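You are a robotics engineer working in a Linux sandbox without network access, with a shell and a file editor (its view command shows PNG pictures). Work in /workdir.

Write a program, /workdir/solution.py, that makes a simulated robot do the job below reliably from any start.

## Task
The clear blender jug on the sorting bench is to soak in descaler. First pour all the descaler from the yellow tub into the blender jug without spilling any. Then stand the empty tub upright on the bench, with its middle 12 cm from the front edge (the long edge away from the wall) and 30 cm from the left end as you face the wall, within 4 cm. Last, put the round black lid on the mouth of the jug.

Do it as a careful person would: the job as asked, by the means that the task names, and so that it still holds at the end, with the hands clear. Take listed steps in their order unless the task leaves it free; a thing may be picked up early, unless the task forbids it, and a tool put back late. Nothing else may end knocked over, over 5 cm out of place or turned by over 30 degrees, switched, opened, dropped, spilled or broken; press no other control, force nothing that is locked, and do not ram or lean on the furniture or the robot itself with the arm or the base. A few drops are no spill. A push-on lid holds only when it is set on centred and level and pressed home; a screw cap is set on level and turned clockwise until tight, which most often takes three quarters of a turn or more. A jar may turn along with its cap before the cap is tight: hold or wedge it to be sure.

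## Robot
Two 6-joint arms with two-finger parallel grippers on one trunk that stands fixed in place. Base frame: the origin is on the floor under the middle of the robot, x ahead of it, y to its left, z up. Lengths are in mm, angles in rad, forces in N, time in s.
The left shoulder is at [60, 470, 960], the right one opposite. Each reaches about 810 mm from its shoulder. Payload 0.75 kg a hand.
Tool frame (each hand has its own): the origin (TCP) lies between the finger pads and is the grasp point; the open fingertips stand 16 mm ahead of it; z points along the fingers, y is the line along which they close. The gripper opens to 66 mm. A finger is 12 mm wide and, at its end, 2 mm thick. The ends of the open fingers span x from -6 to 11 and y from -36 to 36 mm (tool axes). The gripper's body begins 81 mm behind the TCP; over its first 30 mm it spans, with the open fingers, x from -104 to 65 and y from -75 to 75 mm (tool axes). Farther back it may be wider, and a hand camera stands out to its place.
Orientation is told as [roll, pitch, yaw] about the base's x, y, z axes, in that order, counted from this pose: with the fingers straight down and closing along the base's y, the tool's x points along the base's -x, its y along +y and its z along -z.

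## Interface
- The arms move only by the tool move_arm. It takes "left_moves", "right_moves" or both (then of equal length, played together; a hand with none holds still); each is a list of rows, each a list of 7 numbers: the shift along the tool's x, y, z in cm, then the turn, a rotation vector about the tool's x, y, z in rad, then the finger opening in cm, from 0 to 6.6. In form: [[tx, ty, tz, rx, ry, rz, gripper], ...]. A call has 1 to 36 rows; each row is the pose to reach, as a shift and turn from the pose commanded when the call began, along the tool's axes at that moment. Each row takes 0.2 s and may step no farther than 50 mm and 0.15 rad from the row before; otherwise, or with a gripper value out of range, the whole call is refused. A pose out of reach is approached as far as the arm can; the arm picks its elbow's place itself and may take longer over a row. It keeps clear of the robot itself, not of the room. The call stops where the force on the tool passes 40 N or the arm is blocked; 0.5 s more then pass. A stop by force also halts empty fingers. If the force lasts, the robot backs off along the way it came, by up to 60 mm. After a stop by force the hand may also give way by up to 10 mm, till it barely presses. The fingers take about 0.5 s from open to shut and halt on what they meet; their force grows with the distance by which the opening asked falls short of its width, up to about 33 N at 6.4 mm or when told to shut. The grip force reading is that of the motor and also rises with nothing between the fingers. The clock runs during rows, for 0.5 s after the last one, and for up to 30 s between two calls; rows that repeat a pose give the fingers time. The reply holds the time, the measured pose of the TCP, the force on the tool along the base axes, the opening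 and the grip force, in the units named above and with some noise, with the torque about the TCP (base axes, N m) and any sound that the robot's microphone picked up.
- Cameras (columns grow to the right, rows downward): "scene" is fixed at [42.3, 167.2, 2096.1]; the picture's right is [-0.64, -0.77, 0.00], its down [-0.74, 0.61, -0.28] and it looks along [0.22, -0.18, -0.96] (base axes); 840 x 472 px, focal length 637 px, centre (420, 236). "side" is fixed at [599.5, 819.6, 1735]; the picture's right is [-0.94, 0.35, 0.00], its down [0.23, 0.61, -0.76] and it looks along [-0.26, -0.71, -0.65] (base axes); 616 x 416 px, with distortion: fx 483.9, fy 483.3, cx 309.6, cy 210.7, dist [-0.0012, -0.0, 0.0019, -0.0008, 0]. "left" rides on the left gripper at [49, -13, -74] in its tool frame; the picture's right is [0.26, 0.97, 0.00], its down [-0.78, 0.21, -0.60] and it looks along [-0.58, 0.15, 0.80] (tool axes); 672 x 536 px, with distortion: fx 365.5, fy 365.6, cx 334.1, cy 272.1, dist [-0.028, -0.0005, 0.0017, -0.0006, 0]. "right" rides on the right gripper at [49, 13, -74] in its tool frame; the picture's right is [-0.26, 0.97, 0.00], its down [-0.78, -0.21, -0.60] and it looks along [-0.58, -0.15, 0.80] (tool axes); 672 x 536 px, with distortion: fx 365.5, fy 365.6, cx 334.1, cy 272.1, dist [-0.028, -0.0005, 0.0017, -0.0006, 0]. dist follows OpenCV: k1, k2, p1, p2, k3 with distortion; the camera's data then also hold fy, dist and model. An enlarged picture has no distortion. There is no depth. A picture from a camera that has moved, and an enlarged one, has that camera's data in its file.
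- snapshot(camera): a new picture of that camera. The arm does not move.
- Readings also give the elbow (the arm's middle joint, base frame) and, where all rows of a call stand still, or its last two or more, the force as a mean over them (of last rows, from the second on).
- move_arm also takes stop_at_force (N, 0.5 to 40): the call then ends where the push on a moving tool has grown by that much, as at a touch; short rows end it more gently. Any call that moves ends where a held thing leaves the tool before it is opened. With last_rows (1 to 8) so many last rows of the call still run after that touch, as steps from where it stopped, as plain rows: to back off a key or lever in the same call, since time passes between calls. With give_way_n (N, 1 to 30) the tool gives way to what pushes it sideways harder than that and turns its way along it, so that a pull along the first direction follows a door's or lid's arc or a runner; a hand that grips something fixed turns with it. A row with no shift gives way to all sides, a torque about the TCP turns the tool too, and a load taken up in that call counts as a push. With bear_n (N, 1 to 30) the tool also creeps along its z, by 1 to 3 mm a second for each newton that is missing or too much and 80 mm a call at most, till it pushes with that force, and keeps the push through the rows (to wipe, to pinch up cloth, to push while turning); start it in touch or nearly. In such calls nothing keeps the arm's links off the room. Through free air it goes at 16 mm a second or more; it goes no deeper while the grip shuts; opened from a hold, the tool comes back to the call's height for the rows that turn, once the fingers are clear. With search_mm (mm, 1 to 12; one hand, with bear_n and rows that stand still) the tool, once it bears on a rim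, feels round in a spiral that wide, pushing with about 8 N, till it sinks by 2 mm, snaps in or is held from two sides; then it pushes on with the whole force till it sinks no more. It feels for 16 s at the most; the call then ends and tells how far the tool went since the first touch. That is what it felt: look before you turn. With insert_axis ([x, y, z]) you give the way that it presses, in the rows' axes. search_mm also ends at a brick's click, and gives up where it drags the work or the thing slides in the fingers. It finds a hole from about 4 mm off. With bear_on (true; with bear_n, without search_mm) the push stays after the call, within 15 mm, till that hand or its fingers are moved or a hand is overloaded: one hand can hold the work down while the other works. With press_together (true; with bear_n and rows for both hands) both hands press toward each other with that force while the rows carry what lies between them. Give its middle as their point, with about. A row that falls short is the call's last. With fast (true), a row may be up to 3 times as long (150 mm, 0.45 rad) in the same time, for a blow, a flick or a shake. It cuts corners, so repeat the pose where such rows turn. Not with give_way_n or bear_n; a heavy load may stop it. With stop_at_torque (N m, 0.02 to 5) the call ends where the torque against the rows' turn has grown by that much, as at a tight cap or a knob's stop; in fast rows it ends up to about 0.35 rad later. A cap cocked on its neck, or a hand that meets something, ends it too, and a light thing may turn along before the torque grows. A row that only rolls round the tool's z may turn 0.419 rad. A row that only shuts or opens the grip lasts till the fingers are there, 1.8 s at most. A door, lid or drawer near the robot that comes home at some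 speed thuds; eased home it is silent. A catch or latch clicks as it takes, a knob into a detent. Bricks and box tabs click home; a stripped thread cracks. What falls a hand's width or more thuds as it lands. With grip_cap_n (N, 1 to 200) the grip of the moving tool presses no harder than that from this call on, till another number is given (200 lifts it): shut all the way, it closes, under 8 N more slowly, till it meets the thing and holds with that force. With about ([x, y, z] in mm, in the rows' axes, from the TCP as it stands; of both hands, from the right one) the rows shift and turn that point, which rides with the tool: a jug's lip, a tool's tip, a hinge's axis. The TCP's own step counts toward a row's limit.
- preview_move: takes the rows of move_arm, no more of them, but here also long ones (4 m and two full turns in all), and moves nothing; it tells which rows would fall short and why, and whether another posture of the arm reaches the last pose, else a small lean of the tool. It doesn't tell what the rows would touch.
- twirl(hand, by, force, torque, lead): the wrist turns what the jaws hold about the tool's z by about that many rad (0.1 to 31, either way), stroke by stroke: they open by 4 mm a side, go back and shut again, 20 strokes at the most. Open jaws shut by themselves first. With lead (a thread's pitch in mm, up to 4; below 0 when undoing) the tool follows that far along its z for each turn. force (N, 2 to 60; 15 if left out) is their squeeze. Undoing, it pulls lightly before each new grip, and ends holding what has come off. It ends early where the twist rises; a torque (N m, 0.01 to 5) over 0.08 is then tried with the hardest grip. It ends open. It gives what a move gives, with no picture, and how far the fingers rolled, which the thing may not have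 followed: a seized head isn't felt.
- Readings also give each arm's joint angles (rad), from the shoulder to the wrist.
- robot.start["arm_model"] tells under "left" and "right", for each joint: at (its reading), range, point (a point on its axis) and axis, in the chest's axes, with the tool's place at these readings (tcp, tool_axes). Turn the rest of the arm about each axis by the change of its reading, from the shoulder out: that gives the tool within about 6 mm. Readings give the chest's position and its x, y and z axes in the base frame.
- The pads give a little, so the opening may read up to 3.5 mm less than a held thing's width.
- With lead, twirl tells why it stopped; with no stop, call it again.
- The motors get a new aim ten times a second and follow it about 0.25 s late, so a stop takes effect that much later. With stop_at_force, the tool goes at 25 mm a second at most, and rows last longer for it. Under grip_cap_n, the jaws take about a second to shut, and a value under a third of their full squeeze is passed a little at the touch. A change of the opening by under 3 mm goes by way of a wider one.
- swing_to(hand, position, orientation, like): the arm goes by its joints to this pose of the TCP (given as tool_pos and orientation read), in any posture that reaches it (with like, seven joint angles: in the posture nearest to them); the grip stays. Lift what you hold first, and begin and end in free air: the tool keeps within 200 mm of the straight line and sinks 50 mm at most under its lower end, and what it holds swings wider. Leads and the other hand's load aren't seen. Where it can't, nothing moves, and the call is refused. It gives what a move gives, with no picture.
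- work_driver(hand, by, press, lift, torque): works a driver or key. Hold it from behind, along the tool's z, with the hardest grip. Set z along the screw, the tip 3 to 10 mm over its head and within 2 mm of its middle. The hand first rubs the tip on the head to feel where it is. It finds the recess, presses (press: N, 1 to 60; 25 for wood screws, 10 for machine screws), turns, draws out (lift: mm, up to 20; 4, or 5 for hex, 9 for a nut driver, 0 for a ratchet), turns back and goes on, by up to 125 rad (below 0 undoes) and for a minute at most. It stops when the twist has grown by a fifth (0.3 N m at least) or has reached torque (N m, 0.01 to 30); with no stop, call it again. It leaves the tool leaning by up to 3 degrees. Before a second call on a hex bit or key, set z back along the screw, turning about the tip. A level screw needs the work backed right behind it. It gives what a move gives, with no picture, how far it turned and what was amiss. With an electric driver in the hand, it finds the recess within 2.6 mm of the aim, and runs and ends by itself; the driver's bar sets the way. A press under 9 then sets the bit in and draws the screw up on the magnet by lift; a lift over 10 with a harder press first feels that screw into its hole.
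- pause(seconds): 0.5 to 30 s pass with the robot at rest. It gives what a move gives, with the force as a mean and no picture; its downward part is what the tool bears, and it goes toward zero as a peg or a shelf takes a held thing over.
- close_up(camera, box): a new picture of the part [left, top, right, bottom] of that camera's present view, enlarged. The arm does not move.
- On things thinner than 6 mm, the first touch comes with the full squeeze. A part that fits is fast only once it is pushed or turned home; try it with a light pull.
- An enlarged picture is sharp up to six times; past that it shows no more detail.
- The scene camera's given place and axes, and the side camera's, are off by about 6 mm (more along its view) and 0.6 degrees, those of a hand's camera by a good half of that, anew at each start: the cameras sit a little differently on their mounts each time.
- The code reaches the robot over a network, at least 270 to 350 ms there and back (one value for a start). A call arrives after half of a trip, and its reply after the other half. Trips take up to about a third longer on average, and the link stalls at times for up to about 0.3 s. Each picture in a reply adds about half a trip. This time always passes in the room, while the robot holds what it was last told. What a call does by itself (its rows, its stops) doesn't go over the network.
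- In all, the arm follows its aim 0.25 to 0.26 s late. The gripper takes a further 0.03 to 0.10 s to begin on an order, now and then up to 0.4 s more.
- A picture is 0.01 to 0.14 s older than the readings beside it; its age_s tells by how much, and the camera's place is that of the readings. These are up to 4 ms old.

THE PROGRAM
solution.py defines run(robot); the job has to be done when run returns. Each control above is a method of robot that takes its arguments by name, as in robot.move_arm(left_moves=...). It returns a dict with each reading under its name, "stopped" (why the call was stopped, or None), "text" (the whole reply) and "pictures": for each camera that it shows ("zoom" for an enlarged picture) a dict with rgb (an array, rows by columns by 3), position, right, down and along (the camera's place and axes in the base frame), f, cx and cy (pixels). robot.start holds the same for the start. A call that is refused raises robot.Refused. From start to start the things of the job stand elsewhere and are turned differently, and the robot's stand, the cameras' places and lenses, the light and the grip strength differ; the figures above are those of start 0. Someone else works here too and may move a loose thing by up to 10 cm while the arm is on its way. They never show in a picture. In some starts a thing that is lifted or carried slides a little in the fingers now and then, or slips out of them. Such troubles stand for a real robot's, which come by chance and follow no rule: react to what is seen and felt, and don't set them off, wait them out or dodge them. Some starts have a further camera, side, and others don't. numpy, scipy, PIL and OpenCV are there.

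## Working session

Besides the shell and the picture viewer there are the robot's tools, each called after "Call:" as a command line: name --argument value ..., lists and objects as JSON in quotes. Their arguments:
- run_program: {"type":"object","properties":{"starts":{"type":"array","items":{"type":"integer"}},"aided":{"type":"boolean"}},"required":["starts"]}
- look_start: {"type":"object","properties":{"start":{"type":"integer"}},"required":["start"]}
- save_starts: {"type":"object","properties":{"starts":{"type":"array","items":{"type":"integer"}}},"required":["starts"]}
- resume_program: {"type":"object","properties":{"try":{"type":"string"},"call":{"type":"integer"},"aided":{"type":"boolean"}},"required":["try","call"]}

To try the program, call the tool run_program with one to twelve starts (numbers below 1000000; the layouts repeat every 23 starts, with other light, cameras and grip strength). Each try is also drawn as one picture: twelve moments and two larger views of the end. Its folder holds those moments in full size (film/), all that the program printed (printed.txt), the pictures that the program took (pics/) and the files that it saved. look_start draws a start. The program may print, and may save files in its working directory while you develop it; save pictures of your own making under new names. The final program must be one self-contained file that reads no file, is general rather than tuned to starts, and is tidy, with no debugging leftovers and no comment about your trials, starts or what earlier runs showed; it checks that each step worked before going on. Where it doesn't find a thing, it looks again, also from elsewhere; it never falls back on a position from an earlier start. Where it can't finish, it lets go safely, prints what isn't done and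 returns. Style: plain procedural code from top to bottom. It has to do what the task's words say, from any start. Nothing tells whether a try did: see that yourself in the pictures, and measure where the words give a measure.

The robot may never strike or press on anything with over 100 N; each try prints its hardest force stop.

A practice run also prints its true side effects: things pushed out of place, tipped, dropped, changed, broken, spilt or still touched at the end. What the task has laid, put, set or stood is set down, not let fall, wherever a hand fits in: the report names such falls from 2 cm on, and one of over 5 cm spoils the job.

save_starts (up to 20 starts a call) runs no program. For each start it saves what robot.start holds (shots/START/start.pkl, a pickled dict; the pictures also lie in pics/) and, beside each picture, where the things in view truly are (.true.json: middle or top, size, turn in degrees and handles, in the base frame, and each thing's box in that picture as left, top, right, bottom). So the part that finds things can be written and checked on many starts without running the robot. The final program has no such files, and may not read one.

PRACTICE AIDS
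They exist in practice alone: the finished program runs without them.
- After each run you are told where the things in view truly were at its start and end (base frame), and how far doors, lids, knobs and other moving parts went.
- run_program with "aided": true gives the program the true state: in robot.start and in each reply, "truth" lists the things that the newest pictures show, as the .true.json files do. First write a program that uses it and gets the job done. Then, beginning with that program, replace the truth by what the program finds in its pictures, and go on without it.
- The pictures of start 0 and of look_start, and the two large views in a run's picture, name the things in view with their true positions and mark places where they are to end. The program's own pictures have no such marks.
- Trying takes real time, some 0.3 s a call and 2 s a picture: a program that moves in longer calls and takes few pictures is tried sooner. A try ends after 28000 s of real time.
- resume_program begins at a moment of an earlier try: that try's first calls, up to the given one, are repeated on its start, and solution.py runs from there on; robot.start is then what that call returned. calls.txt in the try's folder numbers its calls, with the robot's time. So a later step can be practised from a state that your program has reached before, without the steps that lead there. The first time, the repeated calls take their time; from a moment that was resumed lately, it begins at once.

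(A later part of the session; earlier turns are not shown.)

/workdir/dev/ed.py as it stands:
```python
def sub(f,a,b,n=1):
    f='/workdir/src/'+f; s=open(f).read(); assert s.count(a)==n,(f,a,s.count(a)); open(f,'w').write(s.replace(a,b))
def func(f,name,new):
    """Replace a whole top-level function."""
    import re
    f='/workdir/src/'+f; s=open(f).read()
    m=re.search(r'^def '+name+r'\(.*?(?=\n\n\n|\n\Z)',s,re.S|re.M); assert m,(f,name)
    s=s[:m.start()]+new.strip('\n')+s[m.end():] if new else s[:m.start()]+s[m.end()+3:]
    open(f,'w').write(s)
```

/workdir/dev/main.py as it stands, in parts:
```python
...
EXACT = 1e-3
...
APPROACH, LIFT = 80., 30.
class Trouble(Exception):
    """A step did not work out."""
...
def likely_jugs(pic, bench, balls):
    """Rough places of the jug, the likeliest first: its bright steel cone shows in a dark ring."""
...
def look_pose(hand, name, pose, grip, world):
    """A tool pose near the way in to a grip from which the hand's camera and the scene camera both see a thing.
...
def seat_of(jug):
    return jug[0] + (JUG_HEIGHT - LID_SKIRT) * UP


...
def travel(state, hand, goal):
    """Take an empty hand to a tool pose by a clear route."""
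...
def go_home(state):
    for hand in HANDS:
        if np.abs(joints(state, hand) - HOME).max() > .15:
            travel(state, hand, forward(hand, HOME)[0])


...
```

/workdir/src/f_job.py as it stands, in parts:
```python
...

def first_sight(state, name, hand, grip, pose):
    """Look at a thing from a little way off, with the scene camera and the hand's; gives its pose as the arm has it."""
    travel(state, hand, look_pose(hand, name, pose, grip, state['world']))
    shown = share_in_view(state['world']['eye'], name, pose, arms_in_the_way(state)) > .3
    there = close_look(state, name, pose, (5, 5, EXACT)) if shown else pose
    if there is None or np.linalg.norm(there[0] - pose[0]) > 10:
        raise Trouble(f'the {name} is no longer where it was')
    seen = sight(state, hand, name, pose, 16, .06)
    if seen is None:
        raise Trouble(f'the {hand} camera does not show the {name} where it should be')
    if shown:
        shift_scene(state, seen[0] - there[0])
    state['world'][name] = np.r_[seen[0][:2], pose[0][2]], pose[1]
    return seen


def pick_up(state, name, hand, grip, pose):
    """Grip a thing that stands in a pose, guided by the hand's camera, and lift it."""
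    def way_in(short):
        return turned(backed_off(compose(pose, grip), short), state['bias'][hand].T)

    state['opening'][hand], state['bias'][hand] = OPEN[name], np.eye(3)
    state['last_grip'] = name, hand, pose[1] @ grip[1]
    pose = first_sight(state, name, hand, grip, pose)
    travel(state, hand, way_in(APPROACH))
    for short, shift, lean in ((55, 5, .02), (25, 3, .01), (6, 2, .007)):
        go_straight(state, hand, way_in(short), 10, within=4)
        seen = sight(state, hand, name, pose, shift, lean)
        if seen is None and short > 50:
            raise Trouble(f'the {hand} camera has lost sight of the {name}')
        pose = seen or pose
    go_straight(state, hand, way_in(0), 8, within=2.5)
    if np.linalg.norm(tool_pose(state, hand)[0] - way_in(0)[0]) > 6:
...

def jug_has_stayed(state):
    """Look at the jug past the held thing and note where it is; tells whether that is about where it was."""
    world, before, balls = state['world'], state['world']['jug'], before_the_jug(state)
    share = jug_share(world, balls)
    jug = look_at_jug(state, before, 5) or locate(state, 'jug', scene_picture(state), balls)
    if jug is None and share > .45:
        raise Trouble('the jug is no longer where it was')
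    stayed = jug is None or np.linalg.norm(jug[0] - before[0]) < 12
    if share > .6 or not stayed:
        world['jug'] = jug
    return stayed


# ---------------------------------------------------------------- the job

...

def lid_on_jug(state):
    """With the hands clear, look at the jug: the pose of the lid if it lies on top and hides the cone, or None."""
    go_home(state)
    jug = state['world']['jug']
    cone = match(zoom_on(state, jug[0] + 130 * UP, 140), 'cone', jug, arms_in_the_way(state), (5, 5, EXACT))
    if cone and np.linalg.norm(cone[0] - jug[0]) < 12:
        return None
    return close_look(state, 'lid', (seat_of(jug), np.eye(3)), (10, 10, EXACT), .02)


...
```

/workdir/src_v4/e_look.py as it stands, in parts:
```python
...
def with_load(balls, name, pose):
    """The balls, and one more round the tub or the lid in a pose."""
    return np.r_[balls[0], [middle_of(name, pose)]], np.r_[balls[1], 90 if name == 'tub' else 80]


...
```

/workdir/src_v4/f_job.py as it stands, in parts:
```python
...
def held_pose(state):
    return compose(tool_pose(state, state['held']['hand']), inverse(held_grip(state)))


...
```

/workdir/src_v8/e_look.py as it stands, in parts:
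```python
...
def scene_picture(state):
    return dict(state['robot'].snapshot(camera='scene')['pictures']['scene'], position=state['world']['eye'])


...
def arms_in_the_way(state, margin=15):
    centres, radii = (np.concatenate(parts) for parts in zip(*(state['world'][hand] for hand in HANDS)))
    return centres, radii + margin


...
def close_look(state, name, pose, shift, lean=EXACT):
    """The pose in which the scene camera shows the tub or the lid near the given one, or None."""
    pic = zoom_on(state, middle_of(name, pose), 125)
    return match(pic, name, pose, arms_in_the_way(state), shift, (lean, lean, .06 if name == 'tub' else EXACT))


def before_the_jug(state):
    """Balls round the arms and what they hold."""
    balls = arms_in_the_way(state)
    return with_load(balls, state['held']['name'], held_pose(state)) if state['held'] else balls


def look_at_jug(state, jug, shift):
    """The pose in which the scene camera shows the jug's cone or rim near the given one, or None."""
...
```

```bash
cd /workdir/dev; python3 - <<'E'
from ed import *
func('f_job.py','lid_on_jug','''def lid_on_jug(state):
    """With the hands clear, look at the jug: the pose of the lid if it lies on top and hides the cone, or None."""
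    go_home(state)
    jug = state['world']['jug']
    cones = likely_jugs(scene_picture(state), state['world']['bench'], arms_in_the_way(state))
    if any(np.linalg.norm(cone[0] - jug[0]) < 40 for cone in cones):
        return None
    return close_look(state, 'lid', (seat_of(jug), np.eye(3)), (10, 10, EXACT), .02)
''')
s=open('/workdir/src/f_job.py').read()
i=s.index('def jug_has_stayed'); j=s.index('# ---------------------------------------------------------------- the job')
body=s[i:j]; s=s[:i]+s[j:]
s=s.replace('def first_sight(',body+'''def approach(state, hand, goal):
    """Take an empty hand near the things on the bench, and make sure that the jug has not been put in its way."""
    travel(state, hand, goal)
    if not jug_has_stayed(state):
        raise Trouble('the jug has been moved')


def first_sight(''')
open('/workdir/src/f_job.py','w').write(s)
sub('f_job.py',"    travel(state, hand, look_pose(","    approach(state, hand, look_pose(")
sub('f_job.py',"    travel(state, hand, way_in(APPROACH))","    approach(state, hand, way_in(APPROACH))")
func('e_look.py','before_the_jug','''def before_the_jug(state):
    """Balls round the arms, round what they hold, and round the lid if it lies on the jug."""
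    balls, held, lid = arms_in_the_way(state), state['held'], state['world'].get('lid')
    if held:
        balls = with_load(balls, held['name'], held_pose(state))
    return with_load(balls, 'lid', lid) if state['covered'] else balls
''')
E
grep -n "world\['lid'\]\|before_the_jug\|look_at_jug" ../src/*.py
```

```text
../src/e_look.py:52:def before_the_jug(state):
../src/e_look.py:60:def look_at_jug(state, jug, shift):
../src/e_look.py:62:    pic, balls = zoom_on(state, jug[0] + 130 * UP, 140), before_the_jug(state)
../src/e_look.py:88:        closer = (look_at_jug(state, rough, 15) for rough in likely_jugs(pic, world['bench'], in_the_way))
../src/f_job.py:51:    world, before, balls = state['world'], state['world']['jug'], before_the_jug(state)
../src/f_job.py:53:    jug = look_at_jug(state, before, 5) or locate(state, 'jug', scene_picture(state), balls)
../src/f_job.py:331:    world['lid'] = lid or world['lid']
```

```bash
cd /workdir; cmp solution.py dev/solution_045.py && echo same; wc -l solution.py src/*.py; diff -r src src_v8 | head -150
```

```text
same
  1637 solution.py
   201 src/a_geom.py
   409 src/b_see.py
   404 src/c_plan.py
   126 src/d_move.py
   124 src/e_look.py
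   385 src/f_job.py
  3286 total
diff -r src/c_plan.py src_v8/c_plan.py
203,209c203,206
<     """A tool pose near the way in to a grip from which the hand's camera and the scene camera both see a thing.
< 
<     It leaves a wide berth, because up to this look the arm and the scene camera may disagree by some centimetres.
<     """
<     yaw, pitch, away = np.array([*product((0, -.35, .35, -.7, .7), (0, -.26, .26, -.52, .52), (325, 285, 245, 205))]).T
<     R, way_in = turn(2, yaw) @ pose[1] @ grip[1] @ turn(1, pitch), backed_off(compose(pose, grip), APPROACH)
<     ray, balls = R @ OVER_FINGERS, hand_balls(hand, OPEN[name])
---
>     """A tool pose near the way in to a grip from which the hand's camera sees all of a thing, clear of the fingers."""
>     pitch, away = (grid.ravel() for grid in np.meshgrid(np.radians([0, -15, 15, -30, 30]), [285, 245, 205]))
>     R, way_in = pose[1] @ grip[1] @ turn(1, pitch), backed_off(compose(pose, grip), APPROACH)
>     ray = R @ OVER_FINGERS
211,216c208,210
<     q, slack = solve(hand, poses)
<     rating = np.minimum(slack / .15, clearance(hand, q, balls, world) / 55)
<     centres, radii = arm_balls(hand, q, balls)
<     shown = np.minimum([share_in_view(world['eye'], name, pose, (arm, radii + 15)) for arm in centres], .5)
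<     view = np.interp(-ray[:, 2], (0, .7, .9, 1), (0, .7, .7, .5)) + shown - np.abs(away - 285) / 1000
<     merit = 1.5 * np.minimum(rating, 1) + view - .3 * np.abs(q - solve(hand, way_in)[0]).max(1) - .1 * np.abs(yaw)
---
>     q, rating = ease(hand, poses, hand_balls(hand, OPEN[name]), world)
>     way = np.abs(q - solve(hand, way_in)[0]).max(1)
>     merit = np.minimum(rating, .6) + np.interp(-ray[:, 2], (0, .7, .9, 1), (0, .7, .7, .5)) + away / 1000 - .3 * way
diff -r src/e_look.py src_v8/e_look.py
53,57c53,55
<     """Balls round the arms, round what they hold, and round the lid if it lies on the jug."""
<     balls, held, lid = arms_in_the_way(state), state['held'], state['world'].get('lid')
<     if held:
<         balls = with_load(balls, held['name'], held_pose(state))
<     return with_load(balls, 'lid', lid) if state['covered'] else balls
---
>     """Balls round the arms and what they hold."""
>     balls = arms_in_the_way(state)
>     return with_load(balls, state['held']['name'], held_pose(state)) if state['held'] else balls
diff -r src/f_job.py src_v8/f_job.py
49,68d48
< def jug_has_stayed(state):
<     """Look at the jug past the held thing and note where it is; tells whether that is about where it was."""
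<     world, before, balls = state['world'], state['world']['jug'], before_the_jug(state)
<     share = jug_share(world, balls)
<     jug = look_at_jug(state, before, 5) or locate(state, 'jug', scene_picture(state), balls)
<     if jug is None and share > .45:
<         raise Trouble('the jug is no longer where it was')
<     stayed = jug is None or np.linalg.norm(jug[0] - before[0]) < 12
<     if share > .6 or not stayed:
<         world['jug'] = jug
<     return stayed
< 
< 
< def approach(state, hand, goal):
<     """Take an empty hand near the things on the bench, and make sure that the jug has not been put in its way."""
<     travel(state, hand, goal)
<     if not jug_has_stayed(state):
<         raise Trouble('the jug has been moved')
< 
< 
71c51
<     approach(state, hand, look_pose(hand, name, pose, grip, state['world']))
---
>     travel(state, hand, look_pose(hand, name, pose, grip, state['world']))
93c73
<     approach(state, hand, way_in(APPROACH))
---
>     travel(state, hand, way_in(APPROACH))
190a171,183
> def jug_has_stayed(state):
>     """Look at the jug past the held thing and note where it is; tells whether that is about where it was."""
>     world, before, balls = state['world'], state['world']['jug'], before_the_jug(state)
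>     share = jug_share(world, balls)
>     jug = look_at_jug(state, before, 5) or locate(state, 'jug', scene_picture(state), balls)
>     if jug is None and share > .45:
>         raise Trouble('the jug is no longer where it was')
>     stayed = jug is None or np.linalg.norm(jug[0] - before[0]) < 12
>     if share > .6 or not stayed:
>         world['jug'] = jug
>     return stayed
> 
> 
315,316c308,309
<     cones = likely_jugs(scene_picture(state), state['world']['bench'], arms_in_the_way(state))
<     if any(np.linalg.norm(cone[0] - jug[0]) < 40 for cone in cones):
---
>     cone = match(zoom_on(state, jug[0] + 130 * UP, 140), 'cone', jug, arms_in_the_way(state), (5, 5, EXACT))
>     if cone and np.linalg.norm(cone[0] - jug[0]) < 12:
373,375c366,367
<     standing = 'stand the tub on its spot', stand_tub  # It comes again at the end, in case the tub has been moved.
<     steps = [('pour the descaler into the jug', pour_descaler), standing,
<              ('put the lid on the jug', cover_jug), standing]
---
>     steps = [('pour the descaler into the jug', pour_descaler), ('stand the tub on its spot', stand_tub),
>              ('put the lid on the jug', cover_jug), ('leave the tub on its spot', stand_tub)]
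384c376
<     for what in dict(steps):
---
>     for what, _ in steps:
```

```bash
cd /workdir; cat src/e_look.py
```

```text
# ---------------------------------------------------------------- looking

def scene_picture(state):
    return dict(state['robot'].snapshot(camera='scene')['pictures']['scene'], position=state['world']['eye'])


def zoom_on(state, point, radius):
    """An enlarged picture from the scene camera of what lies within radius of a point."""
    scene = dict(state['scene'], position=state['world']['eye'])
    size = np.array(scene['rgb'].shape[1::-1])
    half = size * min(radius * scene['f'] / np.linalg.norm(point - scene['position']) / size[1], .5)
    middle = np.clip(project(scene, point), half, size - half)
    reply = state['robot'].close_up(camera='scene', box=np.r_[middle - half, middle + half].tolist())
    return dict(reply['pictures']['zoom'], position=scene['position'], size_doubt=.015)


def hand_camera(state, hand):
    """A hand's camera in the tool's frame, corrected by where the last reading's picture shows the fingers."""
    reading = state['reading']
    pic = carried(reading['pictures'][hand], inverse(tool_pose(state, hand)))
    fingers, quality = fit(pic, ORIGIN, lambda eye: finger_outline(eye, reading[hand + '_gripper_width']), dark_step,
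                           (np.zeros((0, 3)), np.zeros(0)), 4, .006)
    return carried(pic, inverse(fingers)) if quality > .8 else pic


def hand_view(state, hand, frame):
    """A picture from a hand's camera, and the balls round its fingers, for the hand in the pose frame."""
    pic = dict(state['cameras'][hand], rgb=state['robot'].snapshot(camera=hand)['pictures'][hand]['rgb'])
    fingers = finger_balls(state['reading'][hand + '_gripper_width'])
    return carried(pic, frame), (place(frame, fingers[:, :3]), fingers[:, 3] + 3)


def arms_in_the_way(state, margin=15):
    centres, radii = (np.concatenate(parts) for parts in zip(*(state['world'][hand] for hand in HANDS)))
    return centres, radii + margin


def shift_scene(state, by):
    """Shift all that the scene camera tells along the bench, so that it agrees with an arm."""
    world, by = state['world'], by * (1 - UP)
    world.update({name: shifted(world[name], by) for name in THINGS}, eye=world['eye'] + by)


def close_look(state, name, pose, shift, lean=EXACT):
    """The pose in which the scene camera shows the tub or the lid near the given one, or None."""
    pic = zoom_on(state, middle_of(name, pose), 125)
    return match(pic, name, pose, arms_in_the_way(state), shift, (lean, lean, .06 if name == 'tub' else EXACT))


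def before_the_jug(state):
    """Balls round the arms, round what they hold, and round the lid if it lies on the jug."""
    balls, held, lid = arms_in_the_way(state), state['held'], state['world'].get('lid')
    if held:
        balls = with_load(balls, held['name'], held_pose(state))
    return with_load(balls, 'lid', lid) if state['covered'] else balls


def look_at_jug(state, jug, shift):
    """The pose in which the scene camera shows the jug's cone or rim near the given one, or None."""
    pic, balls = zoom_on(state, jug[0] + 130 * UP, 140), before_the_jug(state)
    cone = match(pic, 'cone', jug, balls, (shift, shift, EXACT))
    if share_in_view(pic['position'], 'rim', cone or jug, balls) < .4:
        return cone
    return match(pic, 'rim', cone or jug, balls, (3, 3, EXACT)) or cone


def views(state):
    """Pictures of the bench, each with what is in its way: twice from the scene camera, then from each hand."""
    for _ in range(2):
        yield scene_picture(state), arms_in_the_way(state)
    for hand, side in zip(HANDS, (1, -1)):
        home = forward(hand, HOME)[0]
        go_straight(state, hand, (np.array([260., side * 230, 1230]), turn(2, -side * .7) @ home[1]), 25)
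        view = hand_view(state, hand, tool_pose(state, hand))
        go_straight(state, hand, home, 25)
        yield view


def locate(state, name, pic, in_the_way):
    """The pose in which a picture of the bench shows a thing, made exact by a closer look, or None."""
    world, level = state['world'], (15, 15, EXACT)
    if name == 'tub':
        rough = find_tub(pic)
        return rough and (close_look(state, name, rough, level) or rough)
    if name == 'jug':
        closer = (look_at_jug(state, rough, 15) for rough in likely_jugs(pic, world['bench'], in_the_way))
        return next((on_bench(jug[0], handle_yaw(pic, jug)) for jug in closer if jug), None)
    if name == 'bench':
        return find_bench(pic, wood_tone(pic, world['tub'], (170, 170), (50, 80)))
    wood = wood_tone(pic, world['bench'], BENCH_HALF, (55, 85))
    if name == 'lid':
        closer = (close_look(state, name, rough, level) for rough in likely_lids(pic, world['bench'], wood, in_the_way))
        return next((lid for lid in closer if lid), None)
    return find_scale(pic, world['bench'], wood, in_the_way, [world[thing] for thing in LOOSE])


def survey(state, names):
    """Find the named things anew, and any that are not yet known, with the arms out of the way."""
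    go_home(state)
    missing = [name for name in THINGS if name in names or name not in state['world']]
    for pic, in_the_way in views(state):
        while missing and (pose := locate(state, missing[0], pic, in_the_way)):
            state['world'][missing.pop(0)] = pose
        if not missing:
            return
    raise Trouble(f'the cameras do not show the {missing[0]}')


def sight(state, hand, name, pose, shift, lean):
    """Where a hand's camera shows the tub or the lid to stand near a pose, or None.

    The thing stands level, so any slant that it shows tells how the hand is turned from its reading: its bias.
    """
    tool = turned(tool_pose(state, hand), state['bias'][hand])
    pic, fingers = hand_view(state, hand, tool)
    seen = match(pic, name, pose, fingers, shift, (lean, lean, lean if name == 'tub' else EXACT))
    if seen is None:
        return None
    error = pose[1] @ seen[1].T
    state['bias'][hand] = state['bias'][hand] @ tool[1].T @ error @ tool[1]
    return tool[0] + error @ (seen[0] - tool[0]), pose[1]
```

```bash
cd /workdir; cat src/f_job.py
```

```text
# ---------------------------------------------------------------- picking up, carrying and setting down

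def gripping(state, hand, name):
    low, high = (1, 8) if name == 'tub' else (42, 56)
    return low < state['reading'][hand + '_gripper_width'] < high and state['reading'][hand + '_finger_force'] > 5


def set_fingers(state, hand, opening):
    state['opening'][hand] = opening
    nudge(state, hand, np.zeros(3), 4)


def check_hold(state, play_across=.5):
    """Make sure that the thing is still in the hand, and note how it has slid; tells whether the camera showed that."""
    held = state['held']
    if not gripping(state, held['hand'], held['name']):
        raise Trouble(f"the {held['name']} has slipped from the fingers")
    pic, fingers = hand_view(state, held['hand'], ORIGIN)
    sliding = -SLIDE[held['name']] * unit(tool_pose(state, held['hand'])[1][2] * [1, 0, 1])
    seen = match(pic, held['name'], held['seen'], fingers, (2, play_across, 2),
                 (play_across / 100, .03, play_across / 100), sliding)
    held['seen'] = seen or held['seen']
    return seen is not None


def align_scene(state, shift):
    """Make the scene camera agree with the arm about the held thing; tells whether it showed that thing.

    A marked slant about the line between the fingers means that the thing has turned in them.
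    """
    held, balls = state['held'], arms_in_the_way(state)
    name, pinch = held['name'], tool_pose(state, held['hand'])[1][:, 1]
    pic = zoom_on(state, middle_of(name, held_pose(state)), 125)
    for _ in range(3):
        pose = held_pose(state)
        seen = match(pic, name, pose, balls, (shift, shift, 1), .04, -SLIDE[name] * UP if name == 'tub' else None)
        if seen is None:
            return False
        slant = Rotation.from_matrix(seen[1] @ pose[1].T).as_rotvec() @ pinch
        if name == 'lid' or abs(slant) < .06:
            break
        held['seen'] = compose((np.zeros(3), turn(1, slant)), held['seen'])
    shift_scene(state, middle_of(name, pose) - middle_of(name, seen))
    return True


def jug_has_stayed(state):
    """Look at the jug past the held thing and note where it is; tells whether that is about where it was."""
    world, before, balls = state['world'], state['world']['jug'], before_the_jug(state)
    share = jug_share(world, balls)
    jug = look_at_jug(state, before, 5) or locate(state, 'jug', scene_picture(state), balls)
    if jug is None and share > .45:
        raise Trouble('the jug is no longer where it was')
    stayed = jug is None or np.linalg.norm(jug[0] - before[0]) < 12
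    if share > .6 or not stayed:
        world['jug'] = jug
    return stayed


def approach(state, hand, goal):
    """Take an empty hand near the things on the bench, and make sure that the jug has not been put in its way."""
    travel(state, hand, goal)
    if not jug_has_stayed(state):
        raise Trouble('the jug has been moved')


def first_sight(state, name, hand, grip, pose):
    """Look at a thing from a little way off, with the scene camera and the hand's; gives its pose as the arm has it."""
    approach(state, hand, look_pose(hand, name, pose, grip, state['world']))
    shown = share_in_view(state['world']['eye'], name, pose, arms_in_the_way(state)) > .3
    there = close_look(state, name, pose, (5, 5, EXACT)) if shown else pose
    if there is None or np.linalg.norm(there[0] - pose[0]) > 10:
        raise Trouble(f'the {name} is no longer where it was')
    seen = sight(state, hand, name, pose, 16, .06)
    if seen is None:
        raise Trouble(f'the {hand} camera does not show the {name} where it should be')
    if shown:
        shift_scene(state, seen[0] - there[0])
    state['world'][name] = np.r_[seen[0][:2], pose[0][2]], pose[1]
    return seen


def pick_up(state, name, hand, grip, pose):
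    """Grip a thing that stands in a pose, guided by the hand's camera, and lift it."""
    def way_in(short):
        return turned(backed_off(compose(pose, grip), short), state['bias'][hand].T)

    state['opening'][hand], state['bias'][hand] = OPEN[name], np.eye(3)
    state['last_grip'] = name, hand, pose[1] @ grip[1]
    pose = first_sight(state, name, hand, grip, pose)
    approach(state, hand, way_in(APPROACH))
    for short, shift, lean in ((55, 5, .02), (25, 3, .01), (6, 2, .007)):
        go_straight(state, hand, way_in(short), 10, within=4)
        seen = sight(state, hand, name, pose, shift, lean)
        if seen is None and short > 50:
            raise Trouble(f'the {hand} camera has lost sight of the {name}')
        pose = seen or pose
    go_straight(state, hand, way_in(0), 8, within=2.5)
    if np.linalg.norm(tool_pose(state, hand)[0] - way_in(0)[0]) > 6:
        raise Trouble(f'the fingers do not get to their place on the {name}')
    if name == 'lid':
        nudge(state, hand, -7 * UP, 4)  # The knob is low, so the fingertips go right down to the flange.
    set_fingers(state, hand, 0.)
    seen = compose(inverse(turned(tool_pose(state, hand), state['bias'][hand])), pose)
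    state['held'] = {'hand': hand, 'name': name, 'seen': seen}
    if not gripping(state, hand, name):
        raise Trouble(f'the fingers missed the {name}')
    check_hold(state, play_across=2)
    rise(state, hand, LIFT)
    check_hold(state)
    align_scene(state, 10)


def carry(state, *goals):
    """Take the held thing, kept level, to the first of the poses that a clear route leads to."""
    hand, name = state['held']['hand'], state['held']['name']
    rise(state, hand, 6)
    for goal in goals:
        if path := laden_route(hand, name, held_grip(state), held_pose(state), goal, state['world']):
            follow(state, hand, path, 18)
            check_hold(state)
            return
    raise Trouble(f'there is no clear route for the {name}')


def bring(state, goal, stride=10, within=np.inf):
    """Take the held thing straight to a pose."""
    go_straight(state, state['held']['hand'], compose(goal, held_grip(state)), stride, within)


def let_go(state):
    hand, name = state['held']['hand'], state['held']['name']
    if gripping(state, hand, name):
        state['world'][name] = held_pose(state)
    state['held'] = None
    set_fingers(state, hand, OPEN[name])
    back_off(state, hand)


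def put_down(state, rating, rest):
    """Stand the held thing on the bench in the pose rest, which the arm reaches with that ease."""
    if rating < .05:
        raise Trouble(f"there is no room to set the {state['held']['name']} down")
    carry(state, shifted(rest, LIFT * UP))
    align_scene(state, 10)
    bring(state, shifted(rest, 18 * UP), within=4)
    if not lower(state, state['held']['hand'], 40):
        raise Trouble(f"the {state['held']['name']} does not come to rest on the bench")
    let_go(state)


def put_down_for(state, uses):
    """Stand the held thing where it can be gripped anew for one of the uses."""
    hand, name, world = state['held']['hand'], state['held']['name'], state['world']
    places = regrip_places(name, uses, with_arms_home(world))
    put_down(state, *rest_for_regrip(hand, name, held_grip(state), places, world))


def take(state, name, find_uses):
    """Pick a thing up with a grip that suits its use, after shifting it on the bench if it stands badly for that."""
    world = state['world']
    uses = find_uses(world)
    plan = choose(name, uses, world, state['failed'])
    if plan is None or plan[0] < .55:
        detour = choose(name, detour_uses(name, uses, world), world, state['failed'])
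        if detour and (plan is None or detour[0] > plan[0] + .2):
            pick_up(state, name, *detour[1:4])
            put_down_for(state, uses)
            survey(state, LOOSE)
            plan = choose(name, find_uses(world), world, state['failed'])
    if plan is None:
        raise Trouble(f'the {name} is out of reach')
    pick_up(state, name, *plan[1:4])


def carry_toward(state, goal):
    """Carry the held thing to a pose near goal in which it and the arm hide little of the jug from the scene camera."""
    hand, name, grip, world = state['held']['hand'], state['held']['name'], held_grip(state), state['world']
    offsets = np.concatenate([np.zeros((1, 3))] + [r * turn(2, YAWS[::3])[:, :, 0] for r in (50, 90, 130, 170)])
    poses = goal[0] + offsets, np.array([goal[1]] * len(offsets))
    q, rating = ease(hand, compose(poses, grip), laden_balls(hand, name, grip), world, (name,))
    merit = np.full(len(q), -1.)
    for k in np.nonzero((rating > .3) & (np.abs(q - q[0]).max(1) < 1))[0]:
        share = jug_share_past(hand, name, grip, one_of(poses, k), world)
        merit[k] = min(share, .9) - np.linalg.norm(offsets[k]) / 800
    carry(state, one_of(poses, merit.argmax()), goal)


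# ---------------------------------------------------------------- the job

def tip(state, way, last, stride, higher=0):
    """Tilt the held tub over the jug from its present angle to another."""
    poses = pour_pose(state['world'], way, np.linspace(tilt_of(held_pose(state)[1]), last, 40))
    follow(state, state['held']['hand'], compose(shifted(poses, higher * UP), held_grip(state)), stride)


def aim_tub(state):
    """Bring the tub over the jug and tilt it to just short of pouring; gives the way to pour, or None."""
    world = state['world']
    rating, way = best_pour(state['held']['hand'], held_grip(state), world, held_pose(state))
    if rating < .08:
        raise Trouble('this grip does not reach the jug')
    carry_toward(state, pour_pose(world, way, POUR_TILTS[0]))
    align_scene(state, 10)
    if not jug_has_stayed(state):
        return None
    bring(state, pour_pose(world, way, POUR_TILTS[0]), within=6)
    for tilt in DRY_STAGES:
        tip(state, way, tilt, 8)
        if not check_hold(state) | align_scene(state, 8):
            raise Trouble('no camera shows how the tub hangs over the jug')
        if not jug_has_stayed(state):
            p, R = held_pose(state)
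            bring(state, (p, levelling(R, POUR_TILTS[0]) @ R))
            return None
        bring(state, pour_pose(world, way, tilt), 6, within=4)
    return way


def empty_tub(state, way):
    """Tip the tub past level, aiming anew on the way, and tip it back whatever happens; tells whether it drained."""
    try:
        for tilt in WET_STAGES:
            tip(state, way, tilt, 4)
            if tilt > DRAINED:
                take_in(state, state['robot'].pause(seconds=4))
            check_hold(state)
            align_scene(state, 8)
            if min(tilt, tilt_of(held_pose(state)[1])) > DRAINED:
                return True
            if np.linalg.norm(held_pose(state)[0] - pour_pose(state['world'], way, tilt)[0]) > 8:
                bring(state, pour_pose(state['world'], way, tilt), 4, within=6)
        return False
    finally:
        rise(state, state['held']['hand'], 8)
        tip(state, way, POUR_TILTS[0], 14, higher=8)


def pour_descaler(state):
    survey(state, LOOSE)
    take(state, 'tub', pouring_uses)
    for _ in range(2):
        way = aim_tub(state) or aim_tub(state) or aim_tub(state)
        if way is None:
            raise Trouble('the jug does not stay in place')
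        if not empty_tub(state, way):
            raise Trouble('the tub does not tip far enough')
        check_hold(state)
        tub = held_pose(state)
        if not shows_liquid(zoom_on(state, middle_of('tub', tub), 125), tub, arms_in_the_way(state)):
            return


def tub_on_spot(world):
    spot = place(world['bench'], TUB_SPOT[None])[0]
    return np.linalg.norm((world['tub'][0] - spot)[:2]) < 29


def stand_tub(state):
    world = state['world']
    if state['held'] and rest_on_spot(state['held']['hand'], held_grip(state), world)[0] < .1:
        put_down_for(state, standing_uses(with_arms_home(world)))
    if not state['held']:
        survey(state, ('tub',))
        if tub_on_spot(world):
            return
        take(state, 'tub', standing_uses)
    put_down(state, *rest_on_spot(state['held']['hand'], held_grip(state), world))
    survey(state, ('tub',))
    if not tub_on_spot(world):
        raise Trouble('the tub stands off its spot')


def aim_lid(state):
    """Bring the lid to hover level over the middle of the jug's mouth; tells whether the jug has stayed meanwhile."""
    world = state['world']
    rating, (seat, R) = rest_on_jug(state['held']['hand'], held_grip(state), world)
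    if rating < .05:
        raise Trouble('this grip does not reach the jug')
    carry_toward(state, (seat + (LIFT + 5) * UP, R))
    if not jug_has_stayed(state):
        return False
    bring(state, (seat_of(world['jug']) + (LIFT + 3) * UP, R), within=4)
    check_hold(state)
    if not jug_has_stayed(state):
        return False
    for shift, height in ((8, 25), (4, 20), (3, 18), (3, 17)):
        if not align_scene(state, shift):
            raise Trouble('the scene camera does not show the lid over the jug')
        if height < 20 and np.linalg.norm((held_pose(state)[0] - world['jug'][0])[:2]) < 1.5:
            break
        bring(state, (seat_of(world['jug']) + height * UP, R), 6, within=1.5)
    return True


def seat_lid(state):
    """Lower the held lid into the jug's mouth; if it stops high and off the middle, lift it off again."""
    hand, seat = state['held']['hand'], seat_of(state['world']['jug'])
    if lower(state, hand, 35):
        if held_pose(state)[0][2] < seat[2] + 7:
            return True
        lid = close_look(state, 'lid', (seat, np.eye(3)), (5, 5, EXACT), .02)
        if lid and np.linalg.norm(lid[0] - seat) < 3.5:
            return True
    rise(state, hand, LIFT)
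    return False


def lid_on_jug(state):
    """With the hands clear, look at the jug: the pose of the lid if it lies on top and hides the cone, or None."""
    go_home(state)
    jug = state['world']['jug']
    cones = likely_jugs(scene_picture(state), state['world']['bench'], arms_in_the_way(state))
    if any(np.linalg.norm(cone[0] - jug[0]) < 40 for cone in cones):
        return None
    return close_look(state, 'lid', (seat_of(jug), np.eye(3)), (10, 10, EXACT), .02)


def seated(lid, jug):
    """Whether the lid is so near the middle that its skirt is inside the jug's mouth."""
    return lid is not None and np.linalg.norm(lid[0] - seat_of(jug)) < 5


def cover_jug(state):
    world = state['world']
    lid = lid_on_jug(state)
    if lid is None:
        survey(state, ('jug', 'lid'))
    world['lid'] = lid or world['lid']
    if seated(lid, world['jug']):
        return
    take(state, 'lid', covering_uses)
    if not any(aim_lid(state) and seat_lid(state) for _ in range(4)):
        raise Trouble('the lid does not go into the mouth of the jug')
    let_go(state)
    if not seated(lid_on_jug(state), world['jug']):
        raise Trouble('the lid does not sit in the mouth of the jug')


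def clear_away(state):
    """Stand whatever is held on the bench, open the hands and take them home."""
    held, world = state['held'], state['world']
    if held and gripping(state, held['hand'], held['name']):
        spots = bench_spots(world)
        costs = np.linalg.norm(spots - world[held['name']][0], axis=1) / 1000
        put_down(state, *best_rest(held['hand'], held['name'], held_grip(state), spots, costs, world))
    elif held:
        let_go(state)
    for hand in HANDS:
        if clearance(hand, joints(state, hand), finger_balls(0), world) < 15:
            back_off(state, hand)
    go_home(state)


def attempt(step, state):
    """Run a step; tells whether it worked."""
    try:
        step(state)
    except (Trouble, state['robot'].Refused) as trouble:
        print(f'Trouble: {trouble}.')
        return False
    return True


def run(robot):
    scene = robot.start['pictures']['scene']
    state = {'robot': robot, 'scene': scene, 'world': {'eye': np.array(scene['position'])}, 'held': None, 'failed': [],
             'opening': dict.fromkeys(HANDS, OPEN['lid']), 'sides': dict.fromkeys(HANDS, np.zeros(6)), 'bias': {}}
    take_in(state, robot.start)
    state['cameras'] = {hand: hand_camera(state, hand) for hand in HANDS}
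    standing = 'stand the tub on its spot', stand_tub  # It comes again at the end, in case the tub has been moved.
    steps = [('pour the descaler into the jug', pour_descaler), standing,
             ('put the lid on the jug', cover_jug), standing]
    tries_left = 8
    while steps and tries_left:
        state['last_grip'] = None
        if attempt(steps[0][1], state):
            steps.pop(0)
            continue
        state['failed'] += [state['last_grip']] if state['last_grip'] else []
        tries_left = tries_left - 1 if any(attempt(clear_away, state) for _ in range(4)) else 0
    for what in dict(steps):
        print(f'Not done: {what}.')
```

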